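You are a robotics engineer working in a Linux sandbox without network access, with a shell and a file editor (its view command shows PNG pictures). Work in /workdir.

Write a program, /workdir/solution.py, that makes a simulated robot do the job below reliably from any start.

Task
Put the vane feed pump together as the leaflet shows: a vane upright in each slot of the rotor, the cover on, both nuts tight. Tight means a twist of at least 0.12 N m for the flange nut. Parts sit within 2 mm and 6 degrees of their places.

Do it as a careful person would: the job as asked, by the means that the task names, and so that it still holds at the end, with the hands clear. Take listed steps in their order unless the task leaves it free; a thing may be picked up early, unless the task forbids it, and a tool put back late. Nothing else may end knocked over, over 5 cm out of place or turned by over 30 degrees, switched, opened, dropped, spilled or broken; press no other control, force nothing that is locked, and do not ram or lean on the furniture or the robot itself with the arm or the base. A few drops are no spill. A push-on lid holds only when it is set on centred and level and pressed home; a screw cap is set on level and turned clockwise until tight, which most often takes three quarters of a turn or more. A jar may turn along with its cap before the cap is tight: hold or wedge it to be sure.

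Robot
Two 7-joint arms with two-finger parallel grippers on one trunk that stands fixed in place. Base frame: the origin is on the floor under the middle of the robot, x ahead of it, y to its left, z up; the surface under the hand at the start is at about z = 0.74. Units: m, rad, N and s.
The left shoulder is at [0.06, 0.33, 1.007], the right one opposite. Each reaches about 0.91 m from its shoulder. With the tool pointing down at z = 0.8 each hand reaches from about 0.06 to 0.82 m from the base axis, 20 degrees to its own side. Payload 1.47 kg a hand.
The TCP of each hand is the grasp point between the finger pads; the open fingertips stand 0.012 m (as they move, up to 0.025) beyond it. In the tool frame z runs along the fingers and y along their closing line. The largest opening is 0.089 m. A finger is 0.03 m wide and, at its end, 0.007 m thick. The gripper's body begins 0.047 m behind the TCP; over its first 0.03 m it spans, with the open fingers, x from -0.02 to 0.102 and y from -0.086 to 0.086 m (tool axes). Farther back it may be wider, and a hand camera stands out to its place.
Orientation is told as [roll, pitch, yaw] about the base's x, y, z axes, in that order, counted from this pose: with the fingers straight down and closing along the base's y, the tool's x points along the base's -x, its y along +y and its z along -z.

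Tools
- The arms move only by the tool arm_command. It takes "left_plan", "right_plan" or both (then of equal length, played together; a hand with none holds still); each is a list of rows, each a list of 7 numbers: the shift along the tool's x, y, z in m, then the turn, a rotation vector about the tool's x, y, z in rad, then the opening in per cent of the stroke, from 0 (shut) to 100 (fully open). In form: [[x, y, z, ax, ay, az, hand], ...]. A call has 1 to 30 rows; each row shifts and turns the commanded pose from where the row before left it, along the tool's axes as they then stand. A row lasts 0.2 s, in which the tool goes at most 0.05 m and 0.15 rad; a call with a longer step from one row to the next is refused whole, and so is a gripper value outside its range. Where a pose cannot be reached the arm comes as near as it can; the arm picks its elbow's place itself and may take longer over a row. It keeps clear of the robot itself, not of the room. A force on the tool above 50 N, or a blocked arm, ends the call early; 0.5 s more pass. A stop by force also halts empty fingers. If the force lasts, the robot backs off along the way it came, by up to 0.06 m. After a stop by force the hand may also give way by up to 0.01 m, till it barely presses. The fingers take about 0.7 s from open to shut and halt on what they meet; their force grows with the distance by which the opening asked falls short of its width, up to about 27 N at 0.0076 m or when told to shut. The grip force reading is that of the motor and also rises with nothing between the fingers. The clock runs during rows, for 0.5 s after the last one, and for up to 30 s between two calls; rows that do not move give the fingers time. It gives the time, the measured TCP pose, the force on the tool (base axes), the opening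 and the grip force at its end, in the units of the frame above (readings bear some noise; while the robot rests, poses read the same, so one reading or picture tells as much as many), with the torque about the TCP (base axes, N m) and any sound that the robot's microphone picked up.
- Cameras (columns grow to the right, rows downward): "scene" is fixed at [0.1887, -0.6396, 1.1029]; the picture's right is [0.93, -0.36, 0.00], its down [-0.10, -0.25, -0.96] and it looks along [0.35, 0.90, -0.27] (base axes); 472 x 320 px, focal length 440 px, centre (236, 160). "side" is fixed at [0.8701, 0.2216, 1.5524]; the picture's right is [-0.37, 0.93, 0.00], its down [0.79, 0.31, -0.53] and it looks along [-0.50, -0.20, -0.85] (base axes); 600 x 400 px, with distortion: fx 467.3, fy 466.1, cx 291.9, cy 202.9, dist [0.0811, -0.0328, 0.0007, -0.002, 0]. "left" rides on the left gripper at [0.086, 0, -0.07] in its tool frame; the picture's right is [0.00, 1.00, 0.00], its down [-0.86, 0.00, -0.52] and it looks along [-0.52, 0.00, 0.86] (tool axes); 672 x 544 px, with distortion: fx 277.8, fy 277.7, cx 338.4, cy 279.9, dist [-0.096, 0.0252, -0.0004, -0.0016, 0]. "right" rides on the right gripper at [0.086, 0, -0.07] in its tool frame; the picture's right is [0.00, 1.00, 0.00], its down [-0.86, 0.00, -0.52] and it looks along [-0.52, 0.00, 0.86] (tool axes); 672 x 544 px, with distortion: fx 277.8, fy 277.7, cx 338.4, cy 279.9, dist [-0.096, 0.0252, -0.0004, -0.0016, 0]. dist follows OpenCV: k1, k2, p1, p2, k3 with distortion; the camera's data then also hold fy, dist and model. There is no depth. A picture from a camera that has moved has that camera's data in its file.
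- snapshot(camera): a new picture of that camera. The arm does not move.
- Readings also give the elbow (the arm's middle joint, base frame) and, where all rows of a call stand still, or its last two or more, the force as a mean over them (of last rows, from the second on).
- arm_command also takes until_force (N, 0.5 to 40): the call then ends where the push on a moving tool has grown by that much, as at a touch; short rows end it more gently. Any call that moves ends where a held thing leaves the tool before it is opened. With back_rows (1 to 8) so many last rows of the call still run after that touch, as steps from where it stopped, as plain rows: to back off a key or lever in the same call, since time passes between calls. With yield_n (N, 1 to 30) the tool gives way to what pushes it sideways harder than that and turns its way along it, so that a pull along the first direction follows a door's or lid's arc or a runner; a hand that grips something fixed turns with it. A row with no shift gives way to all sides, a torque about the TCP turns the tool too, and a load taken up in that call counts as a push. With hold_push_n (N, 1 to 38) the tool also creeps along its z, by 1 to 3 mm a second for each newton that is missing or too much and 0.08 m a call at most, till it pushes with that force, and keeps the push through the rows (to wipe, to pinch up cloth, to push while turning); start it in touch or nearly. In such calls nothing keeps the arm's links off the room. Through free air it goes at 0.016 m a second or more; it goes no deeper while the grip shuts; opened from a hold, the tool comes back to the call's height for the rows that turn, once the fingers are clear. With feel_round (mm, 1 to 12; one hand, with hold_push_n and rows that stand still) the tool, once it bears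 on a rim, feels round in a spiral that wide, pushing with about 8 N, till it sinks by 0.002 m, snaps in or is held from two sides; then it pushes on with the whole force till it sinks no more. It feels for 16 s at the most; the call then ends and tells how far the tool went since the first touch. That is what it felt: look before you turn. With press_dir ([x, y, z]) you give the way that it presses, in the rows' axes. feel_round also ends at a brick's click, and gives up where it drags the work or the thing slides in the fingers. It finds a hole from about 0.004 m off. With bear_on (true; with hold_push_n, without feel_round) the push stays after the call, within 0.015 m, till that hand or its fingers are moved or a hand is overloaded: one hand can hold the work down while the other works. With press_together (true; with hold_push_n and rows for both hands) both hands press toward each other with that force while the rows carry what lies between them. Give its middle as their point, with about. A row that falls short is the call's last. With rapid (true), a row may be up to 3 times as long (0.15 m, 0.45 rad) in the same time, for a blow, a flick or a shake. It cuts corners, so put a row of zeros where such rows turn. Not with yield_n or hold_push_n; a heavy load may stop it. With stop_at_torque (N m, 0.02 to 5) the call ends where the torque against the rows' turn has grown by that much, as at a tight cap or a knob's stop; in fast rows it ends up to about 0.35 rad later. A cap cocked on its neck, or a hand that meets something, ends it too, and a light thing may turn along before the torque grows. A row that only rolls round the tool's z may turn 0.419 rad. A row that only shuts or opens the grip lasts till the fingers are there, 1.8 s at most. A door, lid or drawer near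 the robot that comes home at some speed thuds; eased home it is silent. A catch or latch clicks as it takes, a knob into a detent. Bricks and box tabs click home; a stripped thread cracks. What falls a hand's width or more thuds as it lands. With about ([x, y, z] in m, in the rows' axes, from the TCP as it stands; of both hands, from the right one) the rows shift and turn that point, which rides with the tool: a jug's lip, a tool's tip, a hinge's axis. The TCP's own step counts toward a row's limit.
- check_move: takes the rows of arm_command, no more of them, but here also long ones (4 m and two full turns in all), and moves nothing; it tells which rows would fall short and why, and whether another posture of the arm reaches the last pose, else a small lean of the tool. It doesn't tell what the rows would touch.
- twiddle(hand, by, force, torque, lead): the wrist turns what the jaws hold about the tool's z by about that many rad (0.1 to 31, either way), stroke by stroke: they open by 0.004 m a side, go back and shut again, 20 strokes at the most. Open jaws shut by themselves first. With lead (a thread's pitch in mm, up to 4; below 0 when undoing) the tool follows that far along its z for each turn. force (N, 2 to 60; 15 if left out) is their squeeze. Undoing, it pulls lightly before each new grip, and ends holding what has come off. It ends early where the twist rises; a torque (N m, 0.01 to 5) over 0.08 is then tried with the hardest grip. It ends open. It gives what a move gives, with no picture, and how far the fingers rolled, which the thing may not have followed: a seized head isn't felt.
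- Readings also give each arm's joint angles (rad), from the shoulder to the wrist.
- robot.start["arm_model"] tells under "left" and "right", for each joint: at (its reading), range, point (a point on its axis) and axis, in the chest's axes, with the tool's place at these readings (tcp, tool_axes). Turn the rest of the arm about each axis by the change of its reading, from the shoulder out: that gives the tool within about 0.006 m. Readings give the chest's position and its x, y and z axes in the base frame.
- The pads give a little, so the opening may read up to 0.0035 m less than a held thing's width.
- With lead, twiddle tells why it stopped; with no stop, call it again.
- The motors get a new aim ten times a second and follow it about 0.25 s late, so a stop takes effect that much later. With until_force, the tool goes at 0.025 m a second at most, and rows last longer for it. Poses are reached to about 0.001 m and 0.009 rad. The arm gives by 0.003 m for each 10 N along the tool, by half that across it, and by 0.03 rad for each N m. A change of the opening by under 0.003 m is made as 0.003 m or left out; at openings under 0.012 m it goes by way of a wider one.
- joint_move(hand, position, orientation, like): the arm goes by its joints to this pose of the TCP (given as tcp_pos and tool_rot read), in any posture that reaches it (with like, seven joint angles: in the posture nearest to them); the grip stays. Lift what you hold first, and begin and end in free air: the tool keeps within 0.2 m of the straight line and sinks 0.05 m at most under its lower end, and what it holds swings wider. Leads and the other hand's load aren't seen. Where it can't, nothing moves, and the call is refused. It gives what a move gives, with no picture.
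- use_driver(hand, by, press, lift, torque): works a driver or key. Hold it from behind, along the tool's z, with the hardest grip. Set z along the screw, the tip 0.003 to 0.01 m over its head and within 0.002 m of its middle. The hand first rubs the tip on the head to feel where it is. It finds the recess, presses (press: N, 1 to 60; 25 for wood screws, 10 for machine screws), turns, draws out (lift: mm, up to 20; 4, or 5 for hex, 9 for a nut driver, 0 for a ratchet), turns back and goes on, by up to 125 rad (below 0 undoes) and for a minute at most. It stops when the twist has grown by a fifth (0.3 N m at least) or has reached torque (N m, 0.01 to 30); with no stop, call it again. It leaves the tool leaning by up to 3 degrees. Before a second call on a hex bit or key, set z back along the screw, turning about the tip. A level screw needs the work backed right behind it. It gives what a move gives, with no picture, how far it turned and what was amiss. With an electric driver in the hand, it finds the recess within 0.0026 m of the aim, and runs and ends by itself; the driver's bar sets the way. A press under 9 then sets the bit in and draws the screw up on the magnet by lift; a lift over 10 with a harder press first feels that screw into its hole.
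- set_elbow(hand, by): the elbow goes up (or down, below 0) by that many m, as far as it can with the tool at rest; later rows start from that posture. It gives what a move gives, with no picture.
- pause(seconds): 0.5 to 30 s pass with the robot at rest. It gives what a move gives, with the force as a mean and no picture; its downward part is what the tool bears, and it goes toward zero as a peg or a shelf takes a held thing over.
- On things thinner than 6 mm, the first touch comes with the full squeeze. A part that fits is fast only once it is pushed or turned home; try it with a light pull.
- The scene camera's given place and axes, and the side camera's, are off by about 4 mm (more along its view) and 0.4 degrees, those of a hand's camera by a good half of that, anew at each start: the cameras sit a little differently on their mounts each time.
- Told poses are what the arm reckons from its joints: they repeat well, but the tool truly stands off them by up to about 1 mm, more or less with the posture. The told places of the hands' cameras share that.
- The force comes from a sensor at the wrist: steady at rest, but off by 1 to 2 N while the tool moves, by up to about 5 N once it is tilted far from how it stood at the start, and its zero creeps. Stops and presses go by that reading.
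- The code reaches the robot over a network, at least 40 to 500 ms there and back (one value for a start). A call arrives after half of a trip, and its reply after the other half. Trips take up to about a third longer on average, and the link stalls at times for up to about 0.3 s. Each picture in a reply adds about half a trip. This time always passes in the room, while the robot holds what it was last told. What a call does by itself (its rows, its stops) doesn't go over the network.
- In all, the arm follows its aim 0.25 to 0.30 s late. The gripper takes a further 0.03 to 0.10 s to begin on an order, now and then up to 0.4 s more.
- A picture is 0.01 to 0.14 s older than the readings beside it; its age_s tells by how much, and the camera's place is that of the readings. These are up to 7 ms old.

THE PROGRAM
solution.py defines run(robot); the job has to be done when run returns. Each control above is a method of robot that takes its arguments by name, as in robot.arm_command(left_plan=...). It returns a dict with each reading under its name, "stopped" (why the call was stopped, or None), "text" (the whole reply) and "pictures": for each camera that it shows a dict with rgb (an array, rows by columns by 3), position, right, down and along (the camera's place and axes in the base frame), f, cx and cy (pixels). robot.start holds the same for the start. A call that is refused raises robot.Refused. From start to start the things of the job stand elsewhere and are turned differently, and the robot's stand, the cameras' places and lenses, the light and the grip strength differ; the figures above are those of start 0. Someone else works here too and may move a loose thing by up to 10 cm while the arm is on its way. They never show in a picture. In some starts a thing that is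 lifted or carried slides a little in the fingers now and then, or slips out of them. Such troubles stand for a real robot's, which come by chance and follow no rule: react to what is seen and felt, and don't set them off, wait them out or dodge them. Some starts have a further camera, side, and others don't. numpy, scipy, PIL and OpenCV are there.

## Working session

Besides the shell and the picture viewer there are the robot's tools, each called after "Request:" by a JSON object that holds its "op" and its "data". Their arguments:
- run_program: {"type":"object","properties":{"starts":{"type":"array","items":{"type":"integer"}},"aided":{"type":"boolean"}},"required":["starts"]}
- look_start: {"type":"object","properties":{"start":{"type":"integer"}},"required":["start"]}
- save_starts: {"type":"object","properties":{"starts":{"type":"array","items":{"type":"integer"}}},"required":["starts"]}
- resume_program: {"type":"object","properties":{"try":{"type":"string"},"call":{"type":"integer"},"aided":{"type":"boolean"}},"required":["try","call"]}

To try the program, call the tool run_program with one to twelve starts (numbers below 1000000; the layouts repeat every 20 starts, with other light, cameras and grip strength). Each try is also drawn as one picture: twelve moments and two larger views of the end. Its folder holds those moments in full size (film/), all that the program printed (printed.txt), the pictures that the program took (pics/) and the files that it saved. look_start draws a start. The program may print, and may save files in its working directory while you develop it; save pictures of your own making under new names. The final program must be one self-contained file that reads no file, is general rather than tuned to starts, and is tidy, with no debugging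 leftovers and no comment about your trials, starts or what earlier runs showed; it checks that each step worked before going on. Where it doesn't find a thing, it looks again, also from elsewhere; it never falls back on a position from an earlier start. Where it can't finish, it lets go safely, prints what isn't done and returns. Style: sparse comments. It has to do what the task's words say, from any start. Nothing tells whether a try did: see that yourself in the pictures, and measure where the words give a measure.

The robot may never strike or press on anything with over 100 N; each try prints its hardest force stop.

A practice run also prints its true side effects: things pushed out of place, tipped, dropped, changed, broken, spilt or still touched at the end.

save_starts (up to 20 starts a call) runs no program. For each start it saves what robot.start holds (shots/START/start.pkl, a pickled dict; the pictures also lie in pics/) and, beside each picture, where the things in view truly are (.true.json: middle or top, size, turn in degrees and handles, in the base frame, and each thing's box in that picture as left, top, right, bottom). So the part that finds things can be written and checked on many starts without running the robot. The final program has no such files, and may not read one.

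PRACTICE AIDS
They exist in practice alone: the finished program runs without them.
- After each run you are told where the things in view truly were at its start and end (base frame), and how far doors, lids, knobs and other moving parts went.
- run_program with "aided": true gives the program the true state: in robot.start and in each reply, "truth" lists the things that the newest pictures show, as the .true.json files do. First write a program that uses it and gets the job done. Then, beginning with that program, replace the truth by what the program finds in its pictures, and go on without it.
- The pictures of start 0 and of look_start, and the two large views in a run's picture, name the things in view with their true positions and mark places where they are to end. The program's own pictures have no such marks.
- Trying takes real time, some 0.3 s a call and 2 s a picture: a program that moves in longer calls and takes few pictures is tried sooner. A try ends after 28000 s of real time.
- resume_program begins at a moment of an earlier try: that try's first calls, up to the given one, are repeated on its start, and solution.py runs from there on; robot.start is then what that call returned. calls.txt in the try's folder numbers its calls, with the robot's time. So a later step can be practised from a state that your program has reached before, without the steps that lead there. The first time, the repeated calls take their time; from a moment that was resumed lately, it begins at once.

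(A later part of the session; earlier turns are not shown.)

```bash
cd /workdir/dev; cat src/35_find.py src/40_arm.py
```

```text
def find_board(housing, views):
    poses = [housing.pose.moved(z=BOARD_Z - HOUSING_Z).turned(z=flip).along(x=-35 * MM) for flip in (0, PI)]
    pose = max((search(BOARD, p, lattice(30 * MM, MM), views, [housing]) for p in poses), key=lambda t: t[0])[1]
    return refine(BOARD, pose, views, [housing], STANDING).pose


def wood_colour(views, board, others):
    points = board @ (lattice(0.1, 0.01) * (1, 2, 1))
    return np.median(np.vstack([sample(v.hues, v.project(points[v.sees(points, others)])) for v in views]), axis=0)


def colour_map(views, heights, others, hidden=()):
    """The colours at these heights over the grid, from the views that see each cell; known things of the hidden
    colours are left out."""
    points = GRID.points(heights)
    total, count = np.zeros(GRID.size + (4,), np.float32), np.zeros(GRID.size, np.float32)
    for view in views:
        veil = np.zeros(view.clear.shape, np.float32)
        for top, slab, colour in slabs_upward(others):
            view.paint(veil, slab, 9.0 if colour in hidden else top)
        uv = view.project(points)
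        seen = sample(cv2.dilate(veil, np.ones((5, 5), np.uint8)), uv, cv2.INTER_NEAREST) < points[..., 2]
        weight = seen * sample(view.clear, uv, cv2.INTER_NEAREST) * unit(view.camera.pos - points)[..., 2] ** 6
        total += sample(view.colours, uv) * weight[..., None]
        count += weight
    return total / (count[..., None] + 0.01)


def disc(radius):
    return cv2.getStructuringElement(cv2.MORPH_ELLIPSE, (2 * round(radius / GRID.cell) + 1,) * 2)


def large_patches(mask):
    """The patches of a mask that are wider than any part, without their thin offshoots."""
    mask = cv2.morphologyEx(mask.astype(np.uint8), cv2.MORPH_CLOSE, disc(2 * MM))
    patches = cv2.morphologyEx(mask, cv2.MORPH_OPEN, disc(42 * MM))
    for _ in range(12):
        patches = cv2.dilate(patches, disc(2 * MM)) & mask
    return cv2.morphologyEx(patches, cv2.MORPH_OPEN, disc(8 * MM)) > 0


def floor_map(board):
    return GRID.paint(np.full(GRID.size, TABLE_Z, np.float32), board @ BOARD.corners, BOARD_Z)


def clutter_map(colours, board):
    """Heights over the table to keep above: flat cardboard is low, anything else may rise steeply."""
    beside = floor_map(board) < BOARD_Z - MM
    bare = colours[..., MAT] > 0.5
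    labels = ndimage.label(bare & beside)[0]
    bare = labels == np.bincount(labels[labels > 0], minlength=1).argmax()
    card = large_patches(beside & (colours.sum(2) < 0.4))
    things = large_patches(beside & ~bare & ~card)
    ahead = GRID.points(0)[..., 0] < board.pos[0] - 0.11
    drop = things & ahead & (ndimage.uniform_filter(colours[..., DARK], 15) > 0.4)
    depth = ndimage.distance_transform_edt(things & ~drop) * GRID.cell
    return np.where(depth > 0, np.clip(15 * MM + 1.5 * depth, 35 * MM, 0.2), CARD * card), things


# What a part looks like from above, the usual way first: colours, inner and outer radius and height (mm).
METAL = (STEEL, DARK)
LOOKS = {COVER: [((*METAL, BRONZE), 0, 32, 16), ((BRONZE,), 0, 10, 30)],
         RING: [(METAL, 22, 27, 7), ((DARK,), 22, 27, 12), (METAL, 0, 12, 30)],
         ROTOR: [(METAL, 0, 18, 7), (METAL, 0, 10, 22)],
         NUT: [(METAL, 0, 7.5, 7), ((DARK,), 0, 7.5, 7)],
         VANE: [((BRONZE,), 0, 4.5, 7), ((BRONZE,), 0, 4.5, 3)]}


def blob_scores(views, heights, others, look):
    """How much more of a part's colour there is on its footprint than round it, for each grid cell."""
    colours, inner, outer, height = look
    seen = colour_map(views, heights[FINE.index(GRID.points(0))] + height * MM, others, colours)
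    r = np.linalg.norm(np.indices((51, 51)) - 25, axis=0) * GRID.cell / MM
    on, off = (r >= inner) & (r <= outer), (r < inner - 8) | ((r > outer + 7) & (r < outer + 13))
    return cv2.filter2D(seen[..., colours].max(2), -1, on / on.sum() - off / off.sum())


def spins(period, step):
    return [turn(z=a) for a in np.radians(np.arange(0, period, step))]


def attitudes(shape):
    """The ways that a part can rest on a flat top."""
    ways = {RING: [((0, 0), 1, 1), ((PI / 2, 0), 180, 10)],
            ROTOR: [((0, 0), 90, 10), ((PI / 2, 0), 180, 15)],
            VANE: [((0, 0), 180, 15), ((PI / 2, 0), 180, 15), ((0, PI / 2), 180, 15)],
            COVER: [((0, 0), 180, 10), ((PI, 0), 180, 15)],
            NUT: [((0, 0), 60, 15), ((PI, 0), 60, 15), ((1.74, 0), 360, 20), ((0, 1.64), 360, 20)]}[shape]
    return [spin @ turn(*tilt) for tilt, period, step in ways for spin in spins(period, step)]


def resting(shape, rot, xy, floor):
    return Pose((*xy, floor - (shape.corners @ rot[2]).min()), rot)


def resting_poses(shape, xy, heights):
    """Poses that lie flat on what is round this place, and poses that lean against something higher."""
    around = lattice(shape.radius + 4 * MM, MM)
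    under, bearings = heights[FINE.index(around + (*xy, 0))], unit(around)
    near = np.linalg.norm(around, axis=1) < max(8 * MM, 0.6 * shape.radius)
    levels, counts = np.unique(under[near], return_counts=True)
    flat = [resting(shape, rot, xy, z) for z in levels[np.argsort(-counts)[:3]] for rot in attitudes(shape)]
    levels, counts = np.unique(under, return_counts=True)
    big, leaning = shape not in SMALL, []
    for z, spin in itertools.product(levels[np.argsort(-counts)[:3]], spins(360, 45)):
        high, side = under > z + 2 * MM, bearings @ spin[:, 0]
        propped = high[side > 0.9].any() and not high[side < -0.9].all()
        leaning += [resting(shape, spin @ turn(y=-lean) @ spin.T @ rot, xy, z)
                    for rot in attitudes(shape) if not big or abs(rot[2, 2]) > 0.9
                    if propped or (shape is COVER and rot[2, 2] < 0)
                    for lean in np.arange(0.2, 1.2 if big else 0.7, 0.22)]
    return flat, leaning


def slides(shape, seats):
    """The places that a part can have in these seats: a vane may stand farther out in its slot."""
    return [seat.along(x=out * MM) for seat in seats for out in ((0, 1.5, 3, 4.5) if shape is VANE else (0,))]


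def seated_poses(shape, seats):
    """Poses of a part that has fallen into one of these seats, and of one that has stuck on the way in."""
    on_thread = [seat.moved(z=7.5 * MM) @ Pose(rot=spin) for seat in seats for spin in spins(60, 15)]
    leans = [np.eye(3)] + [turn(*spin[0] * lean) for spin in spins(360, 45) for lean in (0.18, 0.36, 0.54)]
    stuck = [Pose(seat.pos + UP * height, lean @ turn(z=spin) @ seat.rot)
             for seat in seats for height in np.arange(3 * MM, ENTRY[shape] + 3 * MM, 4 * MM) for lean in leans
             for spin in ((0,) if shape in (RING, VANE) else (-0.4, -0.2, 0, 0.2, 0.4))]
    return on_thread if shape is NUT else slides(shape, seats), stuck


def best_views(views, point, others, most):
    seeing = [v for v in views if v.sees(point + lattice(8 * MM, 8 * MM), others).mean() > 0.7]
    return sorted(seeing, key=lambda v: np.linalg.norm(v.camera.pos - point))[:most]


def overlap(part, solids):
    """The share of a part's edges that lie well inside other things."""
    points = (part.pose @ part.shape.points[::3])[:, None] + 1.5 * MM * np.vstack([np.eye(3), -np.eye(3)])
    return sum(solid.shape.contains(solid.pose.inv() @ points).all(1).mean() for solid in solids)


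def beside_edges(view, bodies):
    """The view without the pixels on the edges of these bodies."""
    rest = copy.copy(view)
    rest.clear = view.clear.copy()
    for body in bodies:
        points, tangents = visible_edges(body.shape, body.pose, view, [b for b in bodies if b is not body])
        ends = np.stack([view.project(points + tangents * body.shape.step * way) for way in (-0.5, 0.5)], 1)
        cv2.polylines(rest.clear, list(np.round(ends).astype(np.int32)), False, 0, 6 if body.shape is PLATE else 2)
    return rest


def tints(part, views, others):
    """The mean colours on a small part and round its outline."""
    points, on, off = part.pose @ part.shape.bulk, [np.zeros(4)], [np.zeros(4)]
    for view in views:
        own, shown = view.paint(np.zeros_like(view.clear), part.corners, 1), np.zeros_like(view.clear)
        u, v = np.round(view.project(points[view.sees(points, others)])).astype(int).T
        shown[v, u], known = 1, own.copy()
        for slab in (slab for _, slab, colour in slabs_upward(others) if colour == BRONZE):
            view.paint(known, slab, 1)
        rim = cv2.dilate(own, None, iterations=5) & ~cv2.dilate(known, None, iterations=2) & view.clear
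        on.extend(view.colours[cv2.erode(own, None) & shown > 0])
        off.extend(view.colours[rim > 0])
    return np.mean(on, axis=0), np.mean(off, axis=0)


def colour_misfit(part, views, others, least=0.75):
    """How much bronze is missing on a vane, and how much shows round its outline."""
    if part.shape is not VANE:
        return 0.0
    on, off = tints(part, views, others)
    # On the green mat, bronze looks as pale as wood.
    bronze = max(on[BRONZE], (1 - on[STEEL] - on[MAT]) * ramp(off[MAT], 0.35, 0.6))
    return max(least - bronze, 0.0) + 2 * max(off[BRONZE] - 0.06, 0.0)


def standing_out(part, views, others):
    """Extra support for a lying nut that is a lone grey spot: its lower faces mirror the ground and hide edges."""
    if part.shape is not NUT or not part.lying:
        return 0.0
    on, off = tints(part, views, others)
    return 0.15 * ramp(on[STEEL] - 2 * off[STEEL], 0.4, 0.7)


def find_in_hand(shape, held, view, others):
    """The part between the fingers: as it was gripped, cocked, or slid along them."""
    def merit(body):
        change = departure(tool @ held, body.pose)
        return (body.support - 2 * colour_misfit(body, [view], others, 1.0)
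                - 15 * np.linalg.norm(change[:3]) - np.linalg.norm(held.rot @ change[3:] * (4, 0.3, 1)))

    def fit(pose):
        return refine(shape, pose, [view], others, IN_HAND, (3, 2, 2, 1.5), Pose(pose.pos, tool.rot), 10)

    tool = view.tool
    pinch = Pose((held.pos[0], 0, fingertip(view.width) - 4 * MM))
    starts = [pinch.along(z=z * MM).turned(roll, pitch) @ pinch.inv() @ held
              for z in range(-4, 9, 2) for roll in (-0.07, 0, 0.07) for pitch in np.arange(-3, 4) * 0.1]
    nearby = lattice(MM, MM)[:, [0, 2, 1]] @ tool.rot.T
    scores = [search(shape, tool @ pose, nearby, [view], others)[0] for pose in starts]
    fits = [fit(tool @ held)] + [fit(tool @ starts[k]) for k in np.argsort(scores)[-8:]]
    best = max(fits, key=lambda body: merit(body) + 0.08 * (body is fits[0]))
    note("  in hand", hd(held, tool.inv() @ best.pose), best.support, *(() if best is fits[0] else ("rather than", hd(held, tool.inv() @ fits[0].pose), fits[0].support)))
    return best


# ---------------------------------------------------------------- arms

TRAVEL_Z = HOUSING_Z + 82 * MM
SWING_Z = HOUSING_Z + 0.17
WRIST = 0.247
TORQUE, PITCH = 0.18, 1.25 * MM


class Arm:
    def __init__(self, robot, hand):
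        self.robot, self.hand = robot, hand
        self.side = 1 if hand == "left" else -1
        start = robot.start
        chest = Pose(start["chest position"], np.array(start["chest axes"]).T)
        self.shoulder = chest @ start["arm_model"][hand]["point"][0]
        self.mount, self.bias, self.wood = CAMERA, np.zeros(3), np.zeros(3)
        self.opening = self.asked = 100.0
        self.parked, self.load = False, None
        self.read(start)
        self.aim = self.pose

    def read(self, reply):
        rot = Rotation.from_euler("xyz", reply[self.hand + "_tool_rot"]).as_matrix() @ TOOL_DOWN
        self.pose = Pose(reply[self.hand + "_tcp_pos"] + self.bias, rot)
        self.width = reply[self.hand + "_width"]
        note("", end="") or setattr(self, "force", np.array(reply[self.hand + "_wrist_force"]))
        self.joints = np.array(reply[self.hand + "_joint angles"])
        self.halted = bool(reply["stopped"]) or "stopped in row" in reply["text"]

    def shift_frame(self, shift):
        self.bias = self.bias + shift
        self.pose, self.aim = self.pose.moved(*shift), self.aim.moved(*shift)

    def bearing(self, pos):
        return math.atan2(pos[1] - self.shoulder[1], pos[0] - self.shoulder[0])

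    def roll(self, pose, near=PI):
        """The last joint's angle for a pose, roughly: 0 and 2 pi lie at its two stops."""
        level = turn(*-swing(-UP, pose.rot[:, 2])) @ pose.rot @ TOOL_DOWN
        roll = self.side * (math.atan2(level[1, 0], level[0, 0]) - self.bearing(pose.pos))
        return near + (roll - near + PI) % (2 * PI) - PI

    @property
    def twist(self):
        """How far the first joint has wandered from the line of the arm."""
        return abs(self.joints[0] + self.side * self.bearing(self.pose.pos))

    def upright(self, pos, roll):
        return pointing_down(pos, self.bearing(pos) + self.side * roll)

    def stretch(self, pose):
        """Distance from the shoulder to the wrist."""
        axis = pose.rot[:, 2]
        span = pose.pos - WRIST * axis - self.shoulder
        return np.linalg.norm(span - 0.076 * unit(span - (span @ axis) * axis))

    def slew(self, pose):
        """How far a level tool points away from the line of the arm, positive across the body."""
        heading = math.atan2(pose.rot[1, 2], pose.rot[0, 2])
        return -self.side * ((heading - self.bearing(pose.pos) + PI) % (2 * PI) - PI)

    def effort(self, pose):
        """A cost for the posture that this pose needs; infinite if it is out of reach."""
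        lean, stretch, roll = PI - pose.tilt, self.stretch(pose), abs(self.roll(pose) - PI)
        if lean > 1.2:
            slew = abs(self.slew(pose))
            cost, able = 4 * abs(slew - 0.9), 0.6 < slew < 1.25
        else:
            cramped = apart(pose @ (0, 0, -WRIST), self.shoulder) < 0.22
            cost, able = 0.15 * roll, lean < 0.95 and roll < PI - 0.25 - 1.3 * lean and not cramped
        return cost + 25 * max(stretch - 0.57, 0) if able and stretch < 0.638 else np.inf

    def line(self, start, goal, step, near):
        """Poses from start to goal, turning the way that keeps the last joint off its stops."""
        rolls = np.array([self.roll(start, near), self.roll(goal)])
        yaws = np.array([self.bearing(start.pos), self.bearing(goal.pos)]) + self.side * rolls
        leans = swing(-UP, start.rot[:, 2]), swing(-UP, goal.rot[:, 2])
        angle = abs(yaws[1] - yaws[0]) + np.linalg.norm(leans[1] - leans[0])
        n = max(1, math.ceil(max(np.linalg.norm(goal.pos - start.pos) / step, angle / 0.145)))
        return [Pose(start.pos + f * (goal.pos - start.pos),
                     turn(*(leans[0] + f * (leans[1] - leans[0])))
                     @ turn(z=yaws[0] + f * (yaws[1] - yaws[0])) @ TOOL_DOWN)
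                for f in np.arange(1, n + 1) / n]

    def path(self, goals, step):
        poses, near = [self.aim], self.joints[6] + PI
        for goal in goals:
            if len(poses) > 1:
                poses.append(poses[-1])
            poses += self.line(poses[-1], goal, step, near)
            near = PI
        return poses

    def rows(self, poses):
        steps = [a.inv() @ b for a, b in zip(poses, poses[1:])]
        return [[*map(float, s.pos), *map(float, rotvec(s.rot)), self.opening] for s in steps]

    def command(self, poses, **options):
        self.asked = self.opening
        self.read(self.robot.arm_command(**{self.hand + "_plan": self.rows(poses)}, **options))
        self.track(poses[-1])

    def track(self, aim):
        """Keep the notion of the commanded pose in step with the readings, and mind what is held."""
        off = aim.inv() @ self.pose
        self.aim = Pose(self.pose.pos if self.halted or np.linalg.norm(off.pos) > 2.5 * MM else aim.pos,
                        self.pose.rot if np.linalg.norm(rotvec(off.rot)) > 0.02 else aim.rot)
        if self.load and not self.holds(self.load):
            self.load = None
            raise Slip

    def holds(self, width):
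        return 0.55 * width - MM < self.width < width + 2.5 * MM

    def at(self, pose):
        return np.abs(departure(pose, self.pose) * (1, 1, 1, 0.08, 0.08, 0.08)).max() < 5 * MM

    def move(self, *goals, step=0.04, rest=0, **options):
        """Go through the goals; False if the move was stopped on the way."""
        self.parked = False
        poses = self.path(goals, step)
        poses = [self.aim] * (self.opening != self.asked) + poses + [poses[-1]] * rest
        for i in range(0, len(poses) - 1, 30):
            self.command(poses[i:i + 31], **options)
            if self.halted:
                return False
        return True

    def travel(self, goal):
        """Go to the goal by way of a height that clears the pump; True if the hand got there."""
        def raised(pose):
            return [Pose((*pose.pos[:2], height), pose.rot)] * bool(pose.pos[2] < height - 8 * MM)

        for again in (False, True):
            if goal.tilt > 2 and (again or (self.twist > 1.1 and not self.load)):
                self.straighten()
            height = TRAVEL_Z + 35 * MM * max(math.sin(p.tilt) for p in (self.aim, goal)) ** 2
            over = (raised(goal) + [goal])[0]
            self.move(*raised(self.aim), over, rest=2, step=0.025 if self.load else 0.04)
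            if over is not goal and self.at(over) and not self.move(goal, rest=2, step=0.01, until_force=12):
                note("  TRAVEL touched", self.pose.pos / MM, self.force)
                return False
            if self.at(goal):
                return True
            note("  TRAVEL short", self.hand, goal.pos / MM, dd(goal, self.pose), self.joints)
        return False

    def rise(self, ahead=0.0):
        """Go straight up to the travelling height, or ahead by so much once clear of the loose parts."""
        self.move(self.aim.moved(z=10 * MM), step=5 * MM)
        top = Pose((*self.aim.pos[:2], max(self.aim.pos[2] + 20 * MM, TRAVEL_Z)), self.aim.rot)
        self.move(*[self.aim.moved(z=40 * MM)] * bool(ahead), top.moved(x=ahead))

    def creep(self, goal, force=5, step=3 * MM):
        """Go slowly to the goal or to a touch; False at a touch."""
        return self.move(goal, step=step, until_force=force)

    def descend(self, goal, height, force=5):
        """Come straight down on the goal, taking out at this height what the arm strays sideways."""
        if not self.creep(goal.moved(z=height + 3 * MM)):
            return False
        goal = goal.moved(*(goal.pos - self.pose.pos) * (0.8, 0.8, 0))
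        return self.move(goal.moved(z=height), goal, step=3 * MM, until_force=force)

    def feel(self):
        self.command([self.aim] * 3, hold_push_n=10, feel_round=3)
        self.aim = Pose(self.pose.pos, self.aim.rot)

    def rub(self, shift):
        """Go sideways by this shift while bearing on what is under the fingertips."""
        self.command(self.path([self.aim, self.aim.moved(*shift)], 2 * MM), hold_push_n=4)
        self.aim = Pose(self.pose.pos, self.aim.rot)

    def repose(self, pose, like):
        """Change over to the posture nearest to these joint angles, high above the bench."""
        angles = Rotation.from_matrix(pose.rot @ TOOL_DOWN).as_euler("xyz")
        try:
            self.read(self.robot.joint_move(hand=self.hand, position=(pose.pos - self.bias).tolist(),
                                            orientation=angles.tolist(), like=[float(q) for q in like]))
        except self.robot.Refused:
            note("  REFUSED", self.hand, self.joints, np.array(like), str(__import__("sys").exc_info()[1])[:100])
            return False
        note("  repose", self.hand, self.joints, self.halted)
        self.aim = self.pose
        self.track(self.pose)
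        return not self.halted

    def turn_level(self, pose):
        """Bring the tool level above the pose, with the wrist on top so that the forearm stays high."""
        way, azimuth = np.sign(self.slew(pose)), -self.side * self.bearing(pose.pos)
        like = [azimuth + 0.3 * way, 1.0, -0.8 * way, 2.0, 2.3 * way, 1.95, -2.5 * way]
        high = Pose((*pose.pos[:2], SWING_Z), pose.rot)
        for roll in (PI, PI - way):
            if self.travel(self.upright(high.pos, roll)) and self.repose(high.turned(y=-0.05), like):
                return self.joints[5] > 0.3
            self.turn_down()
        return False

    def turn_down(self, roll=PI):
        """Bring the tool to point down, in the arm's plainest posture."""
        pose = self.upright((*self.aim.pos[:2], SWING_Z), roll)
        if abs(self.aim.pos[2] - SWING_Z) > 5 * MM:
            self.move(Pose(pose.pos, self.aim.rot))
        if not self.repose(pose, [-self.side * self.bearing(pose.pos), 0.2, 0.0, 1.7, 0.0, 1.4, roll - PI]):
            self.move(pose)

    def straighten(self):
        """Untwist the arm, at the distance where its upper arm stands upright and the hand swings least."""
        note("  straighten", self.hand, self.joints)
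        roll = float(np.clip(self.roll(self.aim, self.joints[6] + PI), 0.8, 2 * PI - 0.8))
        spot = self.shoulder[:2] + (0.36, -0.2 * self.side)
        self.move(Pose((*self.aim.pos[:2], max(self.aim.pos[2], SWING_Z)), self.aim.rot),
                  self.upright((*spot, SWING_Z), roll))
        self.turn_down(roll)

    def twiddle(self, by, force=15, torque=TORQUE):
        """Turn the nut between the fingers; tells why that stopped, if it did."""
        lead = math.copysign(PITCH / MM, by)
        reply = self.robot.twiddle(hand=self.hand, by=float(by), force=force, torque=torque, lead=lead)
        self.read(reply)
        self.open(self.width)
        self.aim, self.asked = self.pose, self.opening
        note("  twiddle", by, reply.get("fingers rolled"), reply.get("strokes"), reply["stopped"], self.force)
        return reply["stopped"] or ""

    def open(self, width):
        """Ask for this opening from the next move on."""
        self.opening, self.load = float(np.clip(100 * width / STROKE, 0, 100)), None

    def grip(self, width):
        self.open(width)
        self.command([self.aim] * 3)

    def look(self):
        return View(self.robot.snapshot(camera=self.hand)["pictures"][self.hand], self)

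    def park(self):
        if not self.parked:
            roll = float(np.clip(self.joints[6] + PI, 0.8, 2 * PI - 0.8))
            self.travel(self.upright(self.shoulder + (0.27, 0.03 * self.side, 0.03), roll))
            self.parked = True
```

```bash
cd /workdir/dev; cat src/50_bench.py
```

```text
# ---------------------------------------------------------------- the bench

KIT = {COVER: 1, RING: 1, ROTOR: 1, NUT: 2, VANE: 4}
SURE, CLEAR = 0.55, 0.72

# Camera places from the housing (y toward the arm's own side), the TCP's height over it, and the tool's yaw.
STATIONS = [(-0.15, 0.14, 0.12, 0.3), (-0.11, 0.0, 0.08, 0.3), (0.0, -0.08, 0.08, 1.57),
            (0.09, 0.0, 0.08, 3.14), (0.09, 0.15, 0.12, 3.14)]
FAR_STATIONS = [(0.05, 0.27, 0.17, 2.6), (0.0, 0.08, 0.15, 1.57), (-0.1, 0.27, 0.17, 1.2), (-0.2, 0.05, 0.17, 0.6)]


class Bench:
    """Where the housing, the board and the parts are, in a frame that both arms are registered to."""

    def __init__(self, robot):
        self.robot = robot
        self.arms = [Arm(robot, hand) for hand in ("right", "left")]
        self.housing = self.board = self.clutter = self.searchable = None
        self.loose, self.fitted, self.hints, self.phantoms, self.mishaps = [], [], [], [], []

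    @property
    def fixed(self):
        return [self.housing, Body(PLATE, self.housing.pose)] + self.fitted

    @property
    def to_fit(self):
        return STEPS[len(self.fitted):]

    def bodies(self, but=None):
        return [body for body in self.fixed + self.loose if body is not but]

    def fitted_part(self, shape):
        return next(body for body in self.fitted if body.shape is shape)

    def use(self, arm):
        for other in self.arms:
            if other is not arm:
                other.park()

    def posture_cost(self, arm, tool):
        """The effort of a pose and of the way to it, raised where a move has failed before."""
        history = sum((1 + (who is arm)) * (0.7 + 2 * (np.linalg.norm(old.rot - tool.rot) < 0.5))
                      for who, old in self.mishaps if apart(old.pos, tool.pos) < 20 * MM)
        return history + max(arm.effort(tool), arm.effort(tool.moved(z=max(0.02, TRAVEL_Z - tool.pos[2]))))

    def hand_for(self, pos):
        """The better arm for pointing down at this place, with the other one out of its way, and its pose there."""
        arm, tool = min(((arm, arm.upright(pos, PI)) for arm in self.arms),
                        key=lambda choice: self.posture_cost(*choice) + 0.7 * choice[0].parked)
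        self.use(arm)
        return arm, tool

    def look_from(self, arm, xy, z, yaw):
        """A picture with the camera above xy, or as near to that as the arm can."""
        pose = pointing_down((*xy, z), yaw).along(x=-CAMERA.pos[0])
        reach = np.clip(apart(pose.pos, arm.shoulder), 0.25, 0.69)
        pose.pos[:2] = arm.shoulder[:2] + reach * unit(pose.pos[:2] - arm.shoulder[:2])
        self.use(arm)
        arm.open(STROKE)
        arm.travel(arm.upright(pose.pos, np.clip(arm.roll(pose), 0.4, 2 * PI - 0.4)))
        return arm.look()

    def look_at(self, arm, spot):
        """Review what lies at a spot, from two sides."""
        yaw = arm.bearing(spot) + arm.side * float(np.clip(arm.joints[6] + PI, 1.3, 2 * PI - 1.3))
        self.review([self.look_from(arm, (spot - turn(z=a) @ (0.04, 0, 0))[:2], HOUSING_Z + 0.11, a)
                     for a in (yaw - 0.8, yaw + 0.8)])

    def tour(self, arm, stations):
        if abs(arm.joints[6] + PI - stations[-1][3]) < abs(arm.joints[6] + PI - stations[0][3]):
            stations = stations[::-1]
        return [self.look_from(arm, self.housing.pos[:2] + (x, y * arm.side), HOUSING_Z + z, yaw * arm.side)
                for x, y, z, yaw in stations]

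    def find_housing(self):
        self.housing = find_housing([View(self.robot.start["pictures"][arm.hand], arm) for arm in self.arms])
        for arm, x, y in itertools.product(self.arms, (0.4, 0.55), (0.0, 0.2)):
            if self.housing.support > SURE:
                return
            self.housing = find_housing([self.look_from(arm, (x, y * arm.side), HOUSING_Z + 0.2, 0.4 * arm.side)])
        if self.housing.support < SURE:
            raise Trouble("the housing is not to be found")

    def register(self, arm, views):
        """Calibrate the arm's camera, and shift the arm's frame so that it has the housing where the bench has."""
        arm.mount = CAMERA
        calibrate(arm, views, [], (9, 6, 4, 3, 2))
        pose = search(HOUSING, self.housing.pose, lattice(8 * MM, MM, (-4 * MM, 0, 4 * MM)), views)[1]
        housing = clearest(refine(HOUSING, pose.turned(z=flip), views, (), LEVEL) for flip in (0, PI))
        if calibrate(arm, views, [housing]) < SURE:
            return False
        first = self.board is None
        board = Body(BOARD, find_board(housing, views) if first else self.board.moved(*housing.pos - self.housing.pos))
        calibrate(arm, views, [housing, board])
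        if first:
            self.housing = Body(HOUSING, Pose((*housing.pos[:2], HOUSING_Z), level(housing.pose.rot)))
            self.board = Pose((*board.pos[:2], BOARD_Z), level(board.pose.rot))
        arm.shift_frame(self.housing.pos - housing.pos)
        arm.wood = wood_colour(views, self.board, self.fixed)
        return True

    def explore(self):
        self.find_housing()
        views = []
        for arm in self.arms:
            own = self.tour(arm, STATIONS)
            if not self.register(arm, own):
                own += self.tour(arm, FAR_STATIONS)
                if self.board is None:
                    self.housing = find_housing(own)
                if not self.register(arm, own):
                    raise Trouble("the housing cannot be measured")
            views += own
        colours = colour_map(views, TABLE_Z + 3 * MM, self.fixed)
        self.clutter, things = clutter_map(colours, self.board)
        near = ndimage.distance_transform_edt(floor_map(self.board) < BOARD_Z - MM) * GRID.cell < 0.16
        self.searchable = near & ~ndimage.binary_dilation(things, iterations=3)
        self.spot(views)

    def missing(self, shape):
        return KIT[shape] - sum(body.shape is shape for body in self.loose + self.fitted)

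    def seats(self, shape):
        """The free places of a kind of part in the pump, if it is that part's turn."""
        housing = self.housing.pose
        middle = housing.along(z=STACK / 2 - BORE_DEPTH)
        if shape not in self.to_fit[:1]:
            places = []
        elif shape is VANE:
            slots = [self.fitted_part(ROTOR).pose.turned(z=k * PI / 2) for k in range(4)]
            places = [s.along(x=VANE_R - 0.5 * MM * (s.rot[:, 0] @ housing.rot[:, 0] > 0.7)) for s in slots]
        elif shape is NUT:
            places = [housing.along(y=side * STUD_Y, z=NUT_SEAT) for side in (1, -1)]
        else:
            places = [{RING: middle, ROTOR: middle.along(x=SHAFT_X), COVER: housing.along(z=COVER_GAP)}[shape]]
        return [p for p in places if all(apart(p.pos, b.pos) > 8 * MM for b in self.fitted if b.shape is shape)]

    def best_fit(self, shape, poses, views, slack):
        """The part as it shows best, starting from these poses, with less support for what speaks against it."""
        others, big = self.bodies(), shape not in SMALL
        solids = others + [Body(BOARD, self.board)]
        bare = views if slack is IN_SEAT else [beside_edges(view, solids) for view in views]
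        shifts = lattice(0 if slack is IN_SEAT else (10 if big else 5) * MM, MM)
        tried = sorted((search(shape, pose, shifts, bare[:3], others) for pose in poses), key=lambda t: -t[0])[:60]
        tried.sort(key=lambda t: t[0] * (3 * overlap(Body(shape, t[1]), solids) - 1))
        parts = [refine(shape, pose, bare, others, slack, (5, 4) * big + (3, 2, 2, 1.5)) for _, pose in tried[:6]]
        for part in parts:
            edge_on = big and all(abs(unit(view.camera.pos - part.pos) @ part.pose.rot[:, 2]) < 0.15 for view in views)
            missed = sum(np.linalg.norm(part.pos - pos) < 4 * MM for pos in self.phantoms)
            part.support -= (3 * overlap(part, solids) + colour_misfit(part, views, others)
                             + 0.2 * edge_on + 0.1 * (len(views) == 1) + 0.08 * missed)
            part.leaning = slack in (LEANING, COCKED)
        return clearest(parts)

    def fit_part(self, shape, xy, views):
        """The likeliest of the poses that a part can have at this place."""
        heights = self.heights(ceiling=CARD)
        views = best_views(views, np.array([*xy, heights[FINE.index(xy)] + 7 * MM]), self.bodies(), 4)
        flat, leaning = resting_poses(shape, xy, heights)
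        home, stuck = seated_poses(shape, [seat for seat in self.seats(shape) if apart(seat.pos, xy) < shape.radius])
        best, margin = Body(shape, Pose()), 0.1 if shape in SMALL else 0.02
        for poses, slack, lead in ((home, IN_SEAT, 0), (flat, STANDING, 0.1 * bool(home)), (stuck, COCKED, margin),
                                   (leaning, LEANING, margin)):
            if views and poses and best.support < CLEAR:
                part = self.best_fit(shape, poses, views, slack)
                note("     ", len(poses), part.pos / MM, round(math.degrees(part.pose.tilt)), part.support)
                best = part if part.support > best.support + lead * (not best.leaning) else best
        best.support += standing_out(best, views, self.bodies())
        return best

    def suspects(self, shape, views):
        """The places where these views suggest a part of this kind."""
        for look in LOOKS[shape]:
            scores = blob_scores(views, self.heights(ceiling=CARD), self.bodies(), look) * self.searchable
            yield from GRID.peaks(scores, 12 * MM, 0.25, self.missing(shape) + 2)
        yield from (seat.pos[:2] for seat in self.seats(shape))

    def spot(self, views):
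        """Look in these views for the parts whose places are not known."""
        for shape in filter(self.missing, KIT):
            doubtful = []
            for xy in self.suspects(shape, views):
                note("    try", NAMES[shape], xy / MM)
                part = self.fit_part(shape, xy, views)
                (self.accept if part.support > SURE + 0.07 else doubtful.append)(part)
                if not self.missing(shape):
                    break
            for part in sorted(doubtful, key=lambda part: -part.support):
                self.accept(part)

    def accept(self, part):
        """Take a find for a loose part, or keep it as a hint if it is not sure."""
        if any(body.shape is part.shape and apart(body.pos, part.pos) < 7 * MM for body in self.loose):
            return
        if part.support > SURE and self.missing(part.shape):
            self.loose.append(part)
            self.hints = [hint for hint in self.hints if apart(hint.pos, part.pos) > 15 * MM]
            note("  spot", NAMES[part.shape], part.pos / MM, math.degrees(part.pose.tilt), part.support, part.leaning)
        elif part.support > 0.3:
            self.hints.append(part)

    def known(self, shape):
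        return [part for part in self.loose if part.shape is shape]

    def follow_hints(self, shape):
        for _ in range(2):
            hints = [hint for hint in self.hints if hint.shape is shape]
            if hints and not self.known(shape):
                spot = clearest(hints).pos
                note("  HINT", spot / MM, clearest(hints).support)
                self.look_at(self.hand_for((*spot[:2], TRAVEL_Z))[0], spot)
                self.hints = [hint for hint in self.hints if apart(hint.pos, spot) > 15 * MM]

    def find(self, shape):
        """The loose parts of this kind; if none is known, look closely at what may be one, and all round."""
        views = []
        self.follow_hints(shape)
        for stations, arm in itertools.product((STATIONS, FAR_STATIONS), sorted(self.arms, key=lambda a: a.parked)):
            if not self.known(shape):
                note("  TOUR", arm.hand)
                views += self.tour(arm, stations)
                self.review(views)
                self.follow_hints(shape)
        return self.known(shape)

    def doubt(self, part):
        self.loose.remove(part)
        self.phantoms.append(part.pos)

    def locate(self, part, views):
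        """Measure a part anew; False if the last view does not show it as it was taken to lie."""
        others, slack = self.bodies(part), LEANING if part.leaning else FLAT
        pose = resting(part.shape, part.pose.rot, part.pos[:2], part.floor)
        starts = [pose, search(part.shape, pose, lattice(3 * MM, MM), views[-1:], others)[1]]
        seen = clearest(refine(part.shape, start, views[-1:], others, slack, (3, 2, 2, 1.5)) for start in starts)
        if seen.support + standing_out(seen, views[-1:], others) < 0.5:
            note("  not there", dd(part.pose, seen.pose), seen.support)
            self.doubt(part)
            self.review(views[-1:])
            return False
        if len(views) > 1:
            both = clearest(refine(part.shape, start, views, others, slack, (3, 2, 1.5)) for start in starts)
            seen = both if both.support > seen.support - 0.17 else seen
        note("  locate", dd(part.pose, seen.pose), seen.support)
        part.pose = seen.pose
        if part.leaning and part.shape in SMALL:
            self.loose.remove(part)
            anew = self.fit_part(part.shape, part.pos[:2], views)
            self.loose.append(anew if anew.support > max(SURE, seen.support - 0.12) and not anew.leaning else part)
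        return part in self.loose

    def review(self, views):
        """Forget the loose parts that these views show to be gone, and look for them anew."""
        for part in list(self.loose):
            others = self.bodies(part)
            seeing = best_views(views, part.pos, others, 3)
            seen = refine(part.shape, part.pose, seeing, others, KNOWN) if seeing else None
            if seen and seen.support + standing_out(seen, seeing, others) < 0.42:
                note("  gone", NAMES[part.shape], part.pos / MM)
                self.loose.remove(part)
        self.spot(views)

    def seen_change(self, body, guess, view, slack, *held):
        """The small shift with which this view shows a fixed body; the guess, if it does not show it well."""
        others = [other for other in self.fixed if other is not body and other.shape is not PLATE] + list(held)
        seen = refine(body.shape, guess @ body.pose, [view], others, slack, (3, 2, 2, 1.5))
        note("  seen", dd(guess @ body.pose, seen.pose), seen.support)
        return seen.pose @ body.pose.inv() if seen.support > 0.45 else guess

    def measure_vanes(self, view):
        """Note where in its slot this view shows each vane; returns those that stand too far out."""
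        rotor, vanes = self.fitted_part(ROTOR), [body for body in self.fitted if body.shape is VANE]
        change = self.seen_change(rotor, self.seen_change(self.housing, Pose(), view, STANDING), view, IN_SEAT)
        for vane in vanes:
            others, seat = self.bodies(vane), vane.pose.along(x=VANE_R - apart(vane.pos, rotor.pos))
            fits = [refine(VANE, change @ pose, [view], others, IN_SEAT, (3, 2, 1.5)) for pose in slides(VANE, [seat])]
            seen = max(fits, key=lambda fit: fit.support - 2 * colour_misfit(fit, [view], others, 1.0))
            vane.pose = seat.along(x=departure(change @ seat, seen.pose)[0])
            note("  vane at", np.round(rotor.pose.rot @ rotor.pose.rot.T @ (vane.pos - rotor.pos)[:3] / MM, 1), seen.support, colour_misfit(seen, [view], others, 1.0))
        return [vane for vane in vanes if apart(vane.pos, rotor.pos) > VANE_R + 1.2 * MM]

    def heights(self, but=None, ceiling=np.inf):
        """The top of everything on the bench, seen from above, with the clutter round it cut off at the ceiling."""
        solid = np.zeros(FINE.size, np.float32)
        for top, slab, _ in slabs_upward([Body(BOARD, self.board)] + self.bodies(but)):
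            FINE.paint(solid, slab, top)
        clutter = np.minimum(self.clutter, ceiling)[GRID.index(FINE.points(0))]
        return np.maximum(solid, TABLE_Z + clutter, dtype=np.float32)
```

```bash
cd /workdir/dev; cat src/60_plan.py
```

```text
# ---------------------------------------------------------------- grasps

def stance(part):
    """The frame that grips refer to: the part's own, squared up if it is small and lies on its side."""
    pose = part.pose
    if not (part.lying and part.shape in SMALL):
        return pose
    axis = unit(pose.rot[:, 2] * (1, 1, 0))
    across = np.cross(UP, axis)
    wide = part.shape is VANE and abs(pose.rot[2, 1]) > abs(pose.rot[2, 0])
    return Pose(pose.pos, np.c_[across, UP, axis] if wide else np.c_[-UP, across, axis])


class Grip:
    """A way to hold a part: the tool's pose in the part's frame, before (pose) and after (hold) it shuts.

    The hand comes from the z of facing, closes along its y and leans by pitch about that line.
    The given point of the part (along the axes of facing) lies at side across the pads and at depth from
    their tips, all in mm. A part that is met askew turns square to the pads.
    """

    def __init__(self, width, facing, point, side, depth, pitch=0.0, skew=0.0, cost=0.0):
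        self.width, self.span, self.cost = width * MM, (width + 10 * abs(skew)) * MM, cost
        self.way, rot = facing[:, 2], facing @ TOOL_DOWN @ turn(y=pitch)
        self.hold = Pose(facing @ point * MM - rot @ (side * MM, 0, fingertip(self.width) - depth * MM), rot)
        self.pose = Pose(rot=turn(*self.way * skew)) @ self.hold


SKEWS = [(0, 0), (-0.24, 2.8), (0.24, 2.8)]
PITCHES = (-0.55, -0.3, 0.3, 0.55)


def grips_from_above(shape, pitches=(0.0,)):
    """Grips on the upper end of an upright part; each table lists choices with their costs."""
    spins = {RING: [(54, a, 0) for a in range(0, 360, 15)],
             ROTOR: [(38.6, a + b, 1.0 * (b > 0)) for a in range(0, 360, 90) for b in (0, 25, 45, 65)],
             VANE: [(6, 0, 0), (6, 180, 0), (11, 90, 3), (11, 270, 3)],
             COVER: [(22, a, 0) for a in range(0, 360, 60)],
             NUT: [(14, a, 0) for a in range(0, 360, 60)]}[shape]
    depths = {RING: [(7.5, 0), (5.5, 1)], ROTOR: [(7, 0), (5, 1)], VANE: [(7.5, 0), (6, 0.5), (4.5, 1.5)],
              COVER: [(11, 0), (8, 1)], NUT: [(7, 0), (5, 1.5)]}[shape]
    sides = {VANE: [(4, 0), (9, 0.3), (-4, 0.5), (-9, 0.8), (13, 2), (-13, 2.5)],
             NUT: [(0, 0), (7, 0.7), (-7, 1), (11, 2), (-11, 2.3), (13, 4), (-13, 4.3)]}.get(shape, [(0, 0)])
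    if any(pitches):
        sides = [(0, 0), (10, 1), (-10, 1)]
    top = (0, 0, {COVER: 28.3, NUT: 6}.get(shape, 9))
    choices = itertools.product(spins, depths, sides, SKEWS if shape is NUT else SKEWS[:1], pitches)
    return [Grip(width, turn(z=math.radians(spin)), top, side, depth, pitch, skew, a + b + c + d + 4 * abs(pitch))
            for (width, spin, a), (depth, b), (side, c), (skew, d), pitch in choices]


def facings(part, quarters):
    """Level frames over a tilted part, the first with x toward its foot; each with the part's extent along its axes."""
    frame = stance(part)
    first = frame.rot.T @ turn(z=math.atan2(-frame.rot[1, 2], -frame.rot[0, 2]))
    turns = [first @ turn(z=k * PI / 2) for k in quarters]
    return [(facing, np.ptp(frame.inv() @ part.corners @ facing, axis=0) / MM) for facing in turns]


def grips_beside_an_end(part, quarter):
    """Grips from above on a lying part that leave one end sticking out beside the pads."""
    sides = [(-13, 0), (-16, 0.5), (-18.5, 2)] if part.shape is VANE else [(-14.5, 0)]
    return [Grip(width, facing, (0, 0, 0), side, min(height / 2 - 1.3, 6), 0, skew, a + b)
            for facing, (_, width, height) in facings(part, [quarter]) for side, a in sides for skew, b in SKEWS]


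def pinches(part):
    """Grips on a tilted part with whatever bit of the pads can get at it."""
    points = stance(part).inv() @ (part.pose @ part.shape.bulk) / MM
    for (facing, (_, width, _)), pitch in itertools.product(facings(part, range(4)), (0, *PITCHES)):
        x, _, z = (points @ facing @ TOOL_DOWN @ turn(y=pitch)).T
        for side, depth in itertools.product(range(-18, 19, 2), range(-6, 7)):
            covered = np.mean((abs(x + side) < 15) & (z < depth - 0.7))
            for skew, cost in SKEWS * bool(covered > 0.12):
                yield Grip(width, facing, (0, 0, 0), side, depth, pitch, skew,
                           cost + 3 * abs(pitch) + 10 * (1 - covered) ** 2)


def grips_from_beneath():
    """Grips on the cover that lies on its back: across its middle, or on an ear."""
    places = [(67.8, a + b, 0, abs(b) / 25) for a in (90, 270) for b in (0, -25, 25)]
    places += [(25, a, x, 2) for a in (90, 270) for x in (-43.1, 43.1)]
    return [Grip(width, turn(z=math.radians(spin)) @ turn(x=PI), (x, 0, 0), side, depth, cost=a + b + c)
            for width, spin, x, a in places for side, b in ((0, 0), (8, 1), (-8, 1)) for depth, c in ((9, 0), (6, 1))]


@functools.lru_cache(None)
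def hand_points(narrow, wide):
    """Points on the hand's outside while it opens from narrow to wide."""
    points = []
    for k, box in enumerate(hand_boxes(narrow, wide)):
        step, pad = (2.5 * MM, 0) if k < 4 else (7 * MM, 2 * MM)
        axes = [np.linspace(a - pad, b + pad, int((b - a) / step) + 2) for a, b in box.reshape(3, 2)]
        block = np.stack(np.meshgrid(*axes, indexing="ij"), -1)
        shell = np.ones(block.shape[:3], bool)
        shell[1:-1, 1:-1, 1:-1] = False
        points.append(block[shell])
    return np.vstack(points)


class Room:
    """How much room the hand has, from a height map grown sideways by several margins (mm)."""
    MARGINS, COSTS = (0, 1, 2, 3, 5), (np.inf, 14, 6, 2.5, 1, 0)

    def __init__(self, heights):
        self.maps = [cv2.dilate(heights, cv2.getStructuringElement(cv2.MORPH_ELLIPSE, (2 * m + 1,) * 2))
                     for m in self.MARGINS]

    def cost(self, tool, narrow, wide, rise=0.0):
        """The cost of having the hand here, and how far it has to stay above, up to rise."""
        points = tool @ hand_points(narrow, wide)
        cells = FINE.index(points)
        overlap = np.array([(heights[cells] - points[:, 2]).max() for heights in self.maps]) + 0.4 * MM
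        lift = float(np.clip(overlap[1], 0, rise))
        return self.COSTS[int((overlap <= lift + 1e-4).sum())], lift


@dataclasses.dataclass
class Plan:
    """Take the part with this grip, coming with this opening, and let it go lift above the target.

    Once it is taken, held is the part's pose in the tool frame.
    """
    arm: Arm
    part: Body
    grip: Grip
    opening: float
    target: Pose = None
    lift: float = 0.0
    cost: float = np.inf
    held: Pose = None

    @property
    def tool(self):
        return stance(self.part) @ self.grip.pose

    def over(self, height=0.0):
        """The tool backed off from the grip till the fingertips are clear of the part, and this much higher."""
        tool, way = self.tool, stance(self.part).rot @ self.grip.way
        depth = ((self.part.corners - tool @ (0, 0, fingertip(self.grip.width))) @ way).max()
        return tool.moved(*way * (depth + 8 * MM)).moved(z=height)


def has_room(bench, plan):
    room = Room(bench.heights(but=plan.part))
    return plan.part in bench.loose and room.cost(plan.tool, plan.grip.width, plan.opening, MM)[0] < np.inf


def ways_to_take(bench, room, part, grips):
    frame = stance(part)
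    for grip in grips:
        tool = frame @ grip.pose
        postures = [bench.posture_cost(arm, tool) if tool.tilt > 2.2 else np.inf for arm in bench.arms]
        if min(postures) < np.inf:
            crowding, opening = min((room.cost(tool, grip.width, grip.span + gap)[0] + cost, grip.span + gap)
                                    for gap, cost in ((8 * MM, 0), (5 * MM, 1.5)))
            for arm, posture in zip(bench.arms, postures):
                yield Plan(arm, part, grip, opening, cost=crowding + posture + grip.cost + 0.7 * arm.parked)


def plan_move(bench, part, grips, targets, rise=0.0):
    """The best way to take a part to one of the target poses, or None."""
    room, best, least = Room(bench.heights(but=part)), None, np.inf
    for plan in sorted(ways_to_take(bench, room, part, grips), key=lambda plan: plan.cost):
        arm, grip = plan.arm, plan.grip
        if plan.cost >= least:
            break
        roll = arm.roll(plan.tool)
        for target in targets:
            tool = target @ grip.hold
            way = 0.1 * abs(arm.roll(tool) - roll) + 2 * apart(target.pos, part.pos)
            cost = plan.cost + bench.posture_cost(arm, tool) + way
            if cost < least:
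                crowding, lift = room.cost(tool, grip.width, grip.width + 5 * MM, rise)
                if cost + crowding < least:
                    least = cost + crowding
                    best = dataclasses.replace(plan, target=target, lift=lift, cost=least)
    return best


def perches(bench, shape):
    """Places to stand a small part on top of the pump, which is high enough for a level hand."""
    if shape is VANE:
        base, spots = bench.fitted_part(ROTOR).pose, [(13.3, 45 + 90 * k, 9) for k in range(4)]
    else:
        base, spots = bench.housing.pose.along(z=COVER_GAP), [(23.5, a, 14.3) for a in (-30, 0, 30, 150, 180, 210)]
    points = [base @ (turn(z=math.radians(a)) @ (r * MM, 0, z * MM)) for r, a, z in spots]
    return [resting(shape, rot, point[:2], point[2]) for point in points for rot in spins(360, 10)
            if all(apart(point, body.pos) > 15 * MM for body in bench.loose if body.top > HOUSING_Z)]


def clearings(bench, part, rot):
    """The part, turned about the vertical from rot, at the most open places on the board."""
    space = ndimage.distance_transform_edt(np.abs(bench.heights(but=part) - BOARD_Z) < MM) * FINE.cell
    places = FINE.peaks(space, 25 * MM, min(part.shape.radius + 8 * MM, 0.9 * space.max()), 4)
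    return [resting(part.shape, spin @ rot, xy, BOARD_Z) for xy in places for spin in spins(360, 30)]


def plan_fit(bench, part):
    if part.upright:
        ways = spins(360, {RING: 15, ROTOR: 90, NUT: 30}.get(part.shape, 180))
        targets = [seat @ Pose(rot=way) for seat in bench.seats(part.shape) for way in ways]
        rise = {ROTOR: 9 * MM, VANE: 10 * MM}.get(part.shape, 0.0)
        return plan_move(bench, part, grips_from_above(part.shape), targets, rise)


def plan_stand(bench, part):
    """Take a lying part so that one end sticks out beside the pads, and stand it on that end."""
    if not part.lying or part.leaning or part.shape not in SMALL:
        return None
    targets = perches(bench, part.shape)
    plans = [plan_move(bench, part, grips_beside_an_end(part, 0), targets)]
    if part.shape is VANE:
        plans.append(plan_move(bench, part, grips_beside_an_end(part, 2), [t.turned(x=PI) for t in targets]))
    return cheapest(plans)


def plan_topple(bench, part):
    """Take a nut that is on its head with a leaning hand, and put it down leaning the other way, on its side."""
    if part.shape is not NUT or part.upright or part.lying:
        return None
    plans = []
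    for (facing, (_, width, _)), way in itertools.product(facings(part, range(4)), (1, -1)):
        grips = [Grip(width, facing, (0, 0, 0), -way * side, depth, 0.5 * way, cost=cost)
                 for side, depth, cost in ((0, 6, 0), (8, 0, 3))]
        rot = part.pose.rot @ turn(*facing[:, 1] * -1.12 * way)
        plans.append(plan_move(bench, part, grips, clearings(bench, part, rot), 10 * MM))
    return cheapest(plans)


def plan_lay(bench, part):
    """Pinch the highest edge of a round part that is on its rim or its back, and lay it over till it falls flat."""
    if part.upright or part.shape in SMALL:
        return None
    thickness, middle, radius = {RING: (17, 0, 27), ROTOR: (18, 0, 19.1), COVER: (14.3, 7.15, 33.9)}[part.shape]
    way = unit(part.pose.rot[2] * (1, 1, 0))
    grips = [Grip(thickness, np.c_[np.cross(face * UP, way), face * UP, way], (0, face * middle, radius), 0, 13)
             for face in (1, -1)]
    return plan_move(bench, part, grips, clearings(bench, part, turn(*np.cross(way, UP) * 0.75)), 4 * MM)


def plan_shift(bench, part):
    """Take a part out of a tight spot in whatever way it can be held, and put it in the open."""
    choices = []
    if part.upright:
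        grips = grips_from_above(part.shape) + grips_from_above(part.shape, PITCHES)
        choices.append((grips, clearings(bench, part, np.eye(3))))
    elif part.shape is COVER:
        targets = [pose for pose in clearings(bench, part, turn(y=PI - 0.35)) if pose.rot[0, 2] < -0.2]
        choices.append((grips_from_beneath(), targets))
    if not choices or (part.leaning and part.shape in SMALL):
        choices.append((pinches(part), clearings(bench, part, stance(part).rot)))
    return cheapest(plan_move(bench, part, grips, targets, 4 * MM) for grips, targets in choices)


def plan_clear(bench, part):
    """Shift another loose part that is in the way of the best grip on this one."""
    def with_only(*parts):
        scene = copy.copy(bench)
        scene.loose = [part, *parts]
        return scene

    planners = (plan_fit, plan_stand, plan_topple, plan_lay, plan_shift)
    wish = next(filter(None, (planner(with_only(), part) for planner in planners)), None)
    blockers = [other for other in bench.loose if wish and other is not part and not has_room(with_only(other), wish)]
    return cheapest(plan_shift(bench, other) for other in blockers)


def plan_drag(bench, part):
    """Bear on the top of a part with the shut fingertips, and drag it a little way where least is in the way."""
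    def blocked(way):
        path = (part.pose @ part.shape.points)[:, None] + way * np.linspace(0.1, 1, 10)[:, None]
        return np.mean(heights[FINE.index(path)] > path[..., 2] + 1.5 * MM)

    frame, heights = stance(part), bench.heights(but=part)
    top = part.corners[part.corners[:, 2] > part.top - MM].mean(0)
    grips = [Grip(0, frame.rot.T @ spin, (top - part.pos) @ spin / MM + (0, y, 0), side, 0, cost=abs(y) + abs(side) / 4)
             for spin in spins(360, 30) for side in (0, -6, 6, -11, 11) for y in (0, -3, 3)]
    ways = sorted((spin[:, 0] * 15 * MM for spin in spins(360, 30)), key=blocked)[:3]
    return plan_move(bench, part, grips, [frame.moved(*way) for way in ways])


def cheapest(plans):
    return min(filter(None, plans), key=lambda plan: plan.cost, default=None)
```

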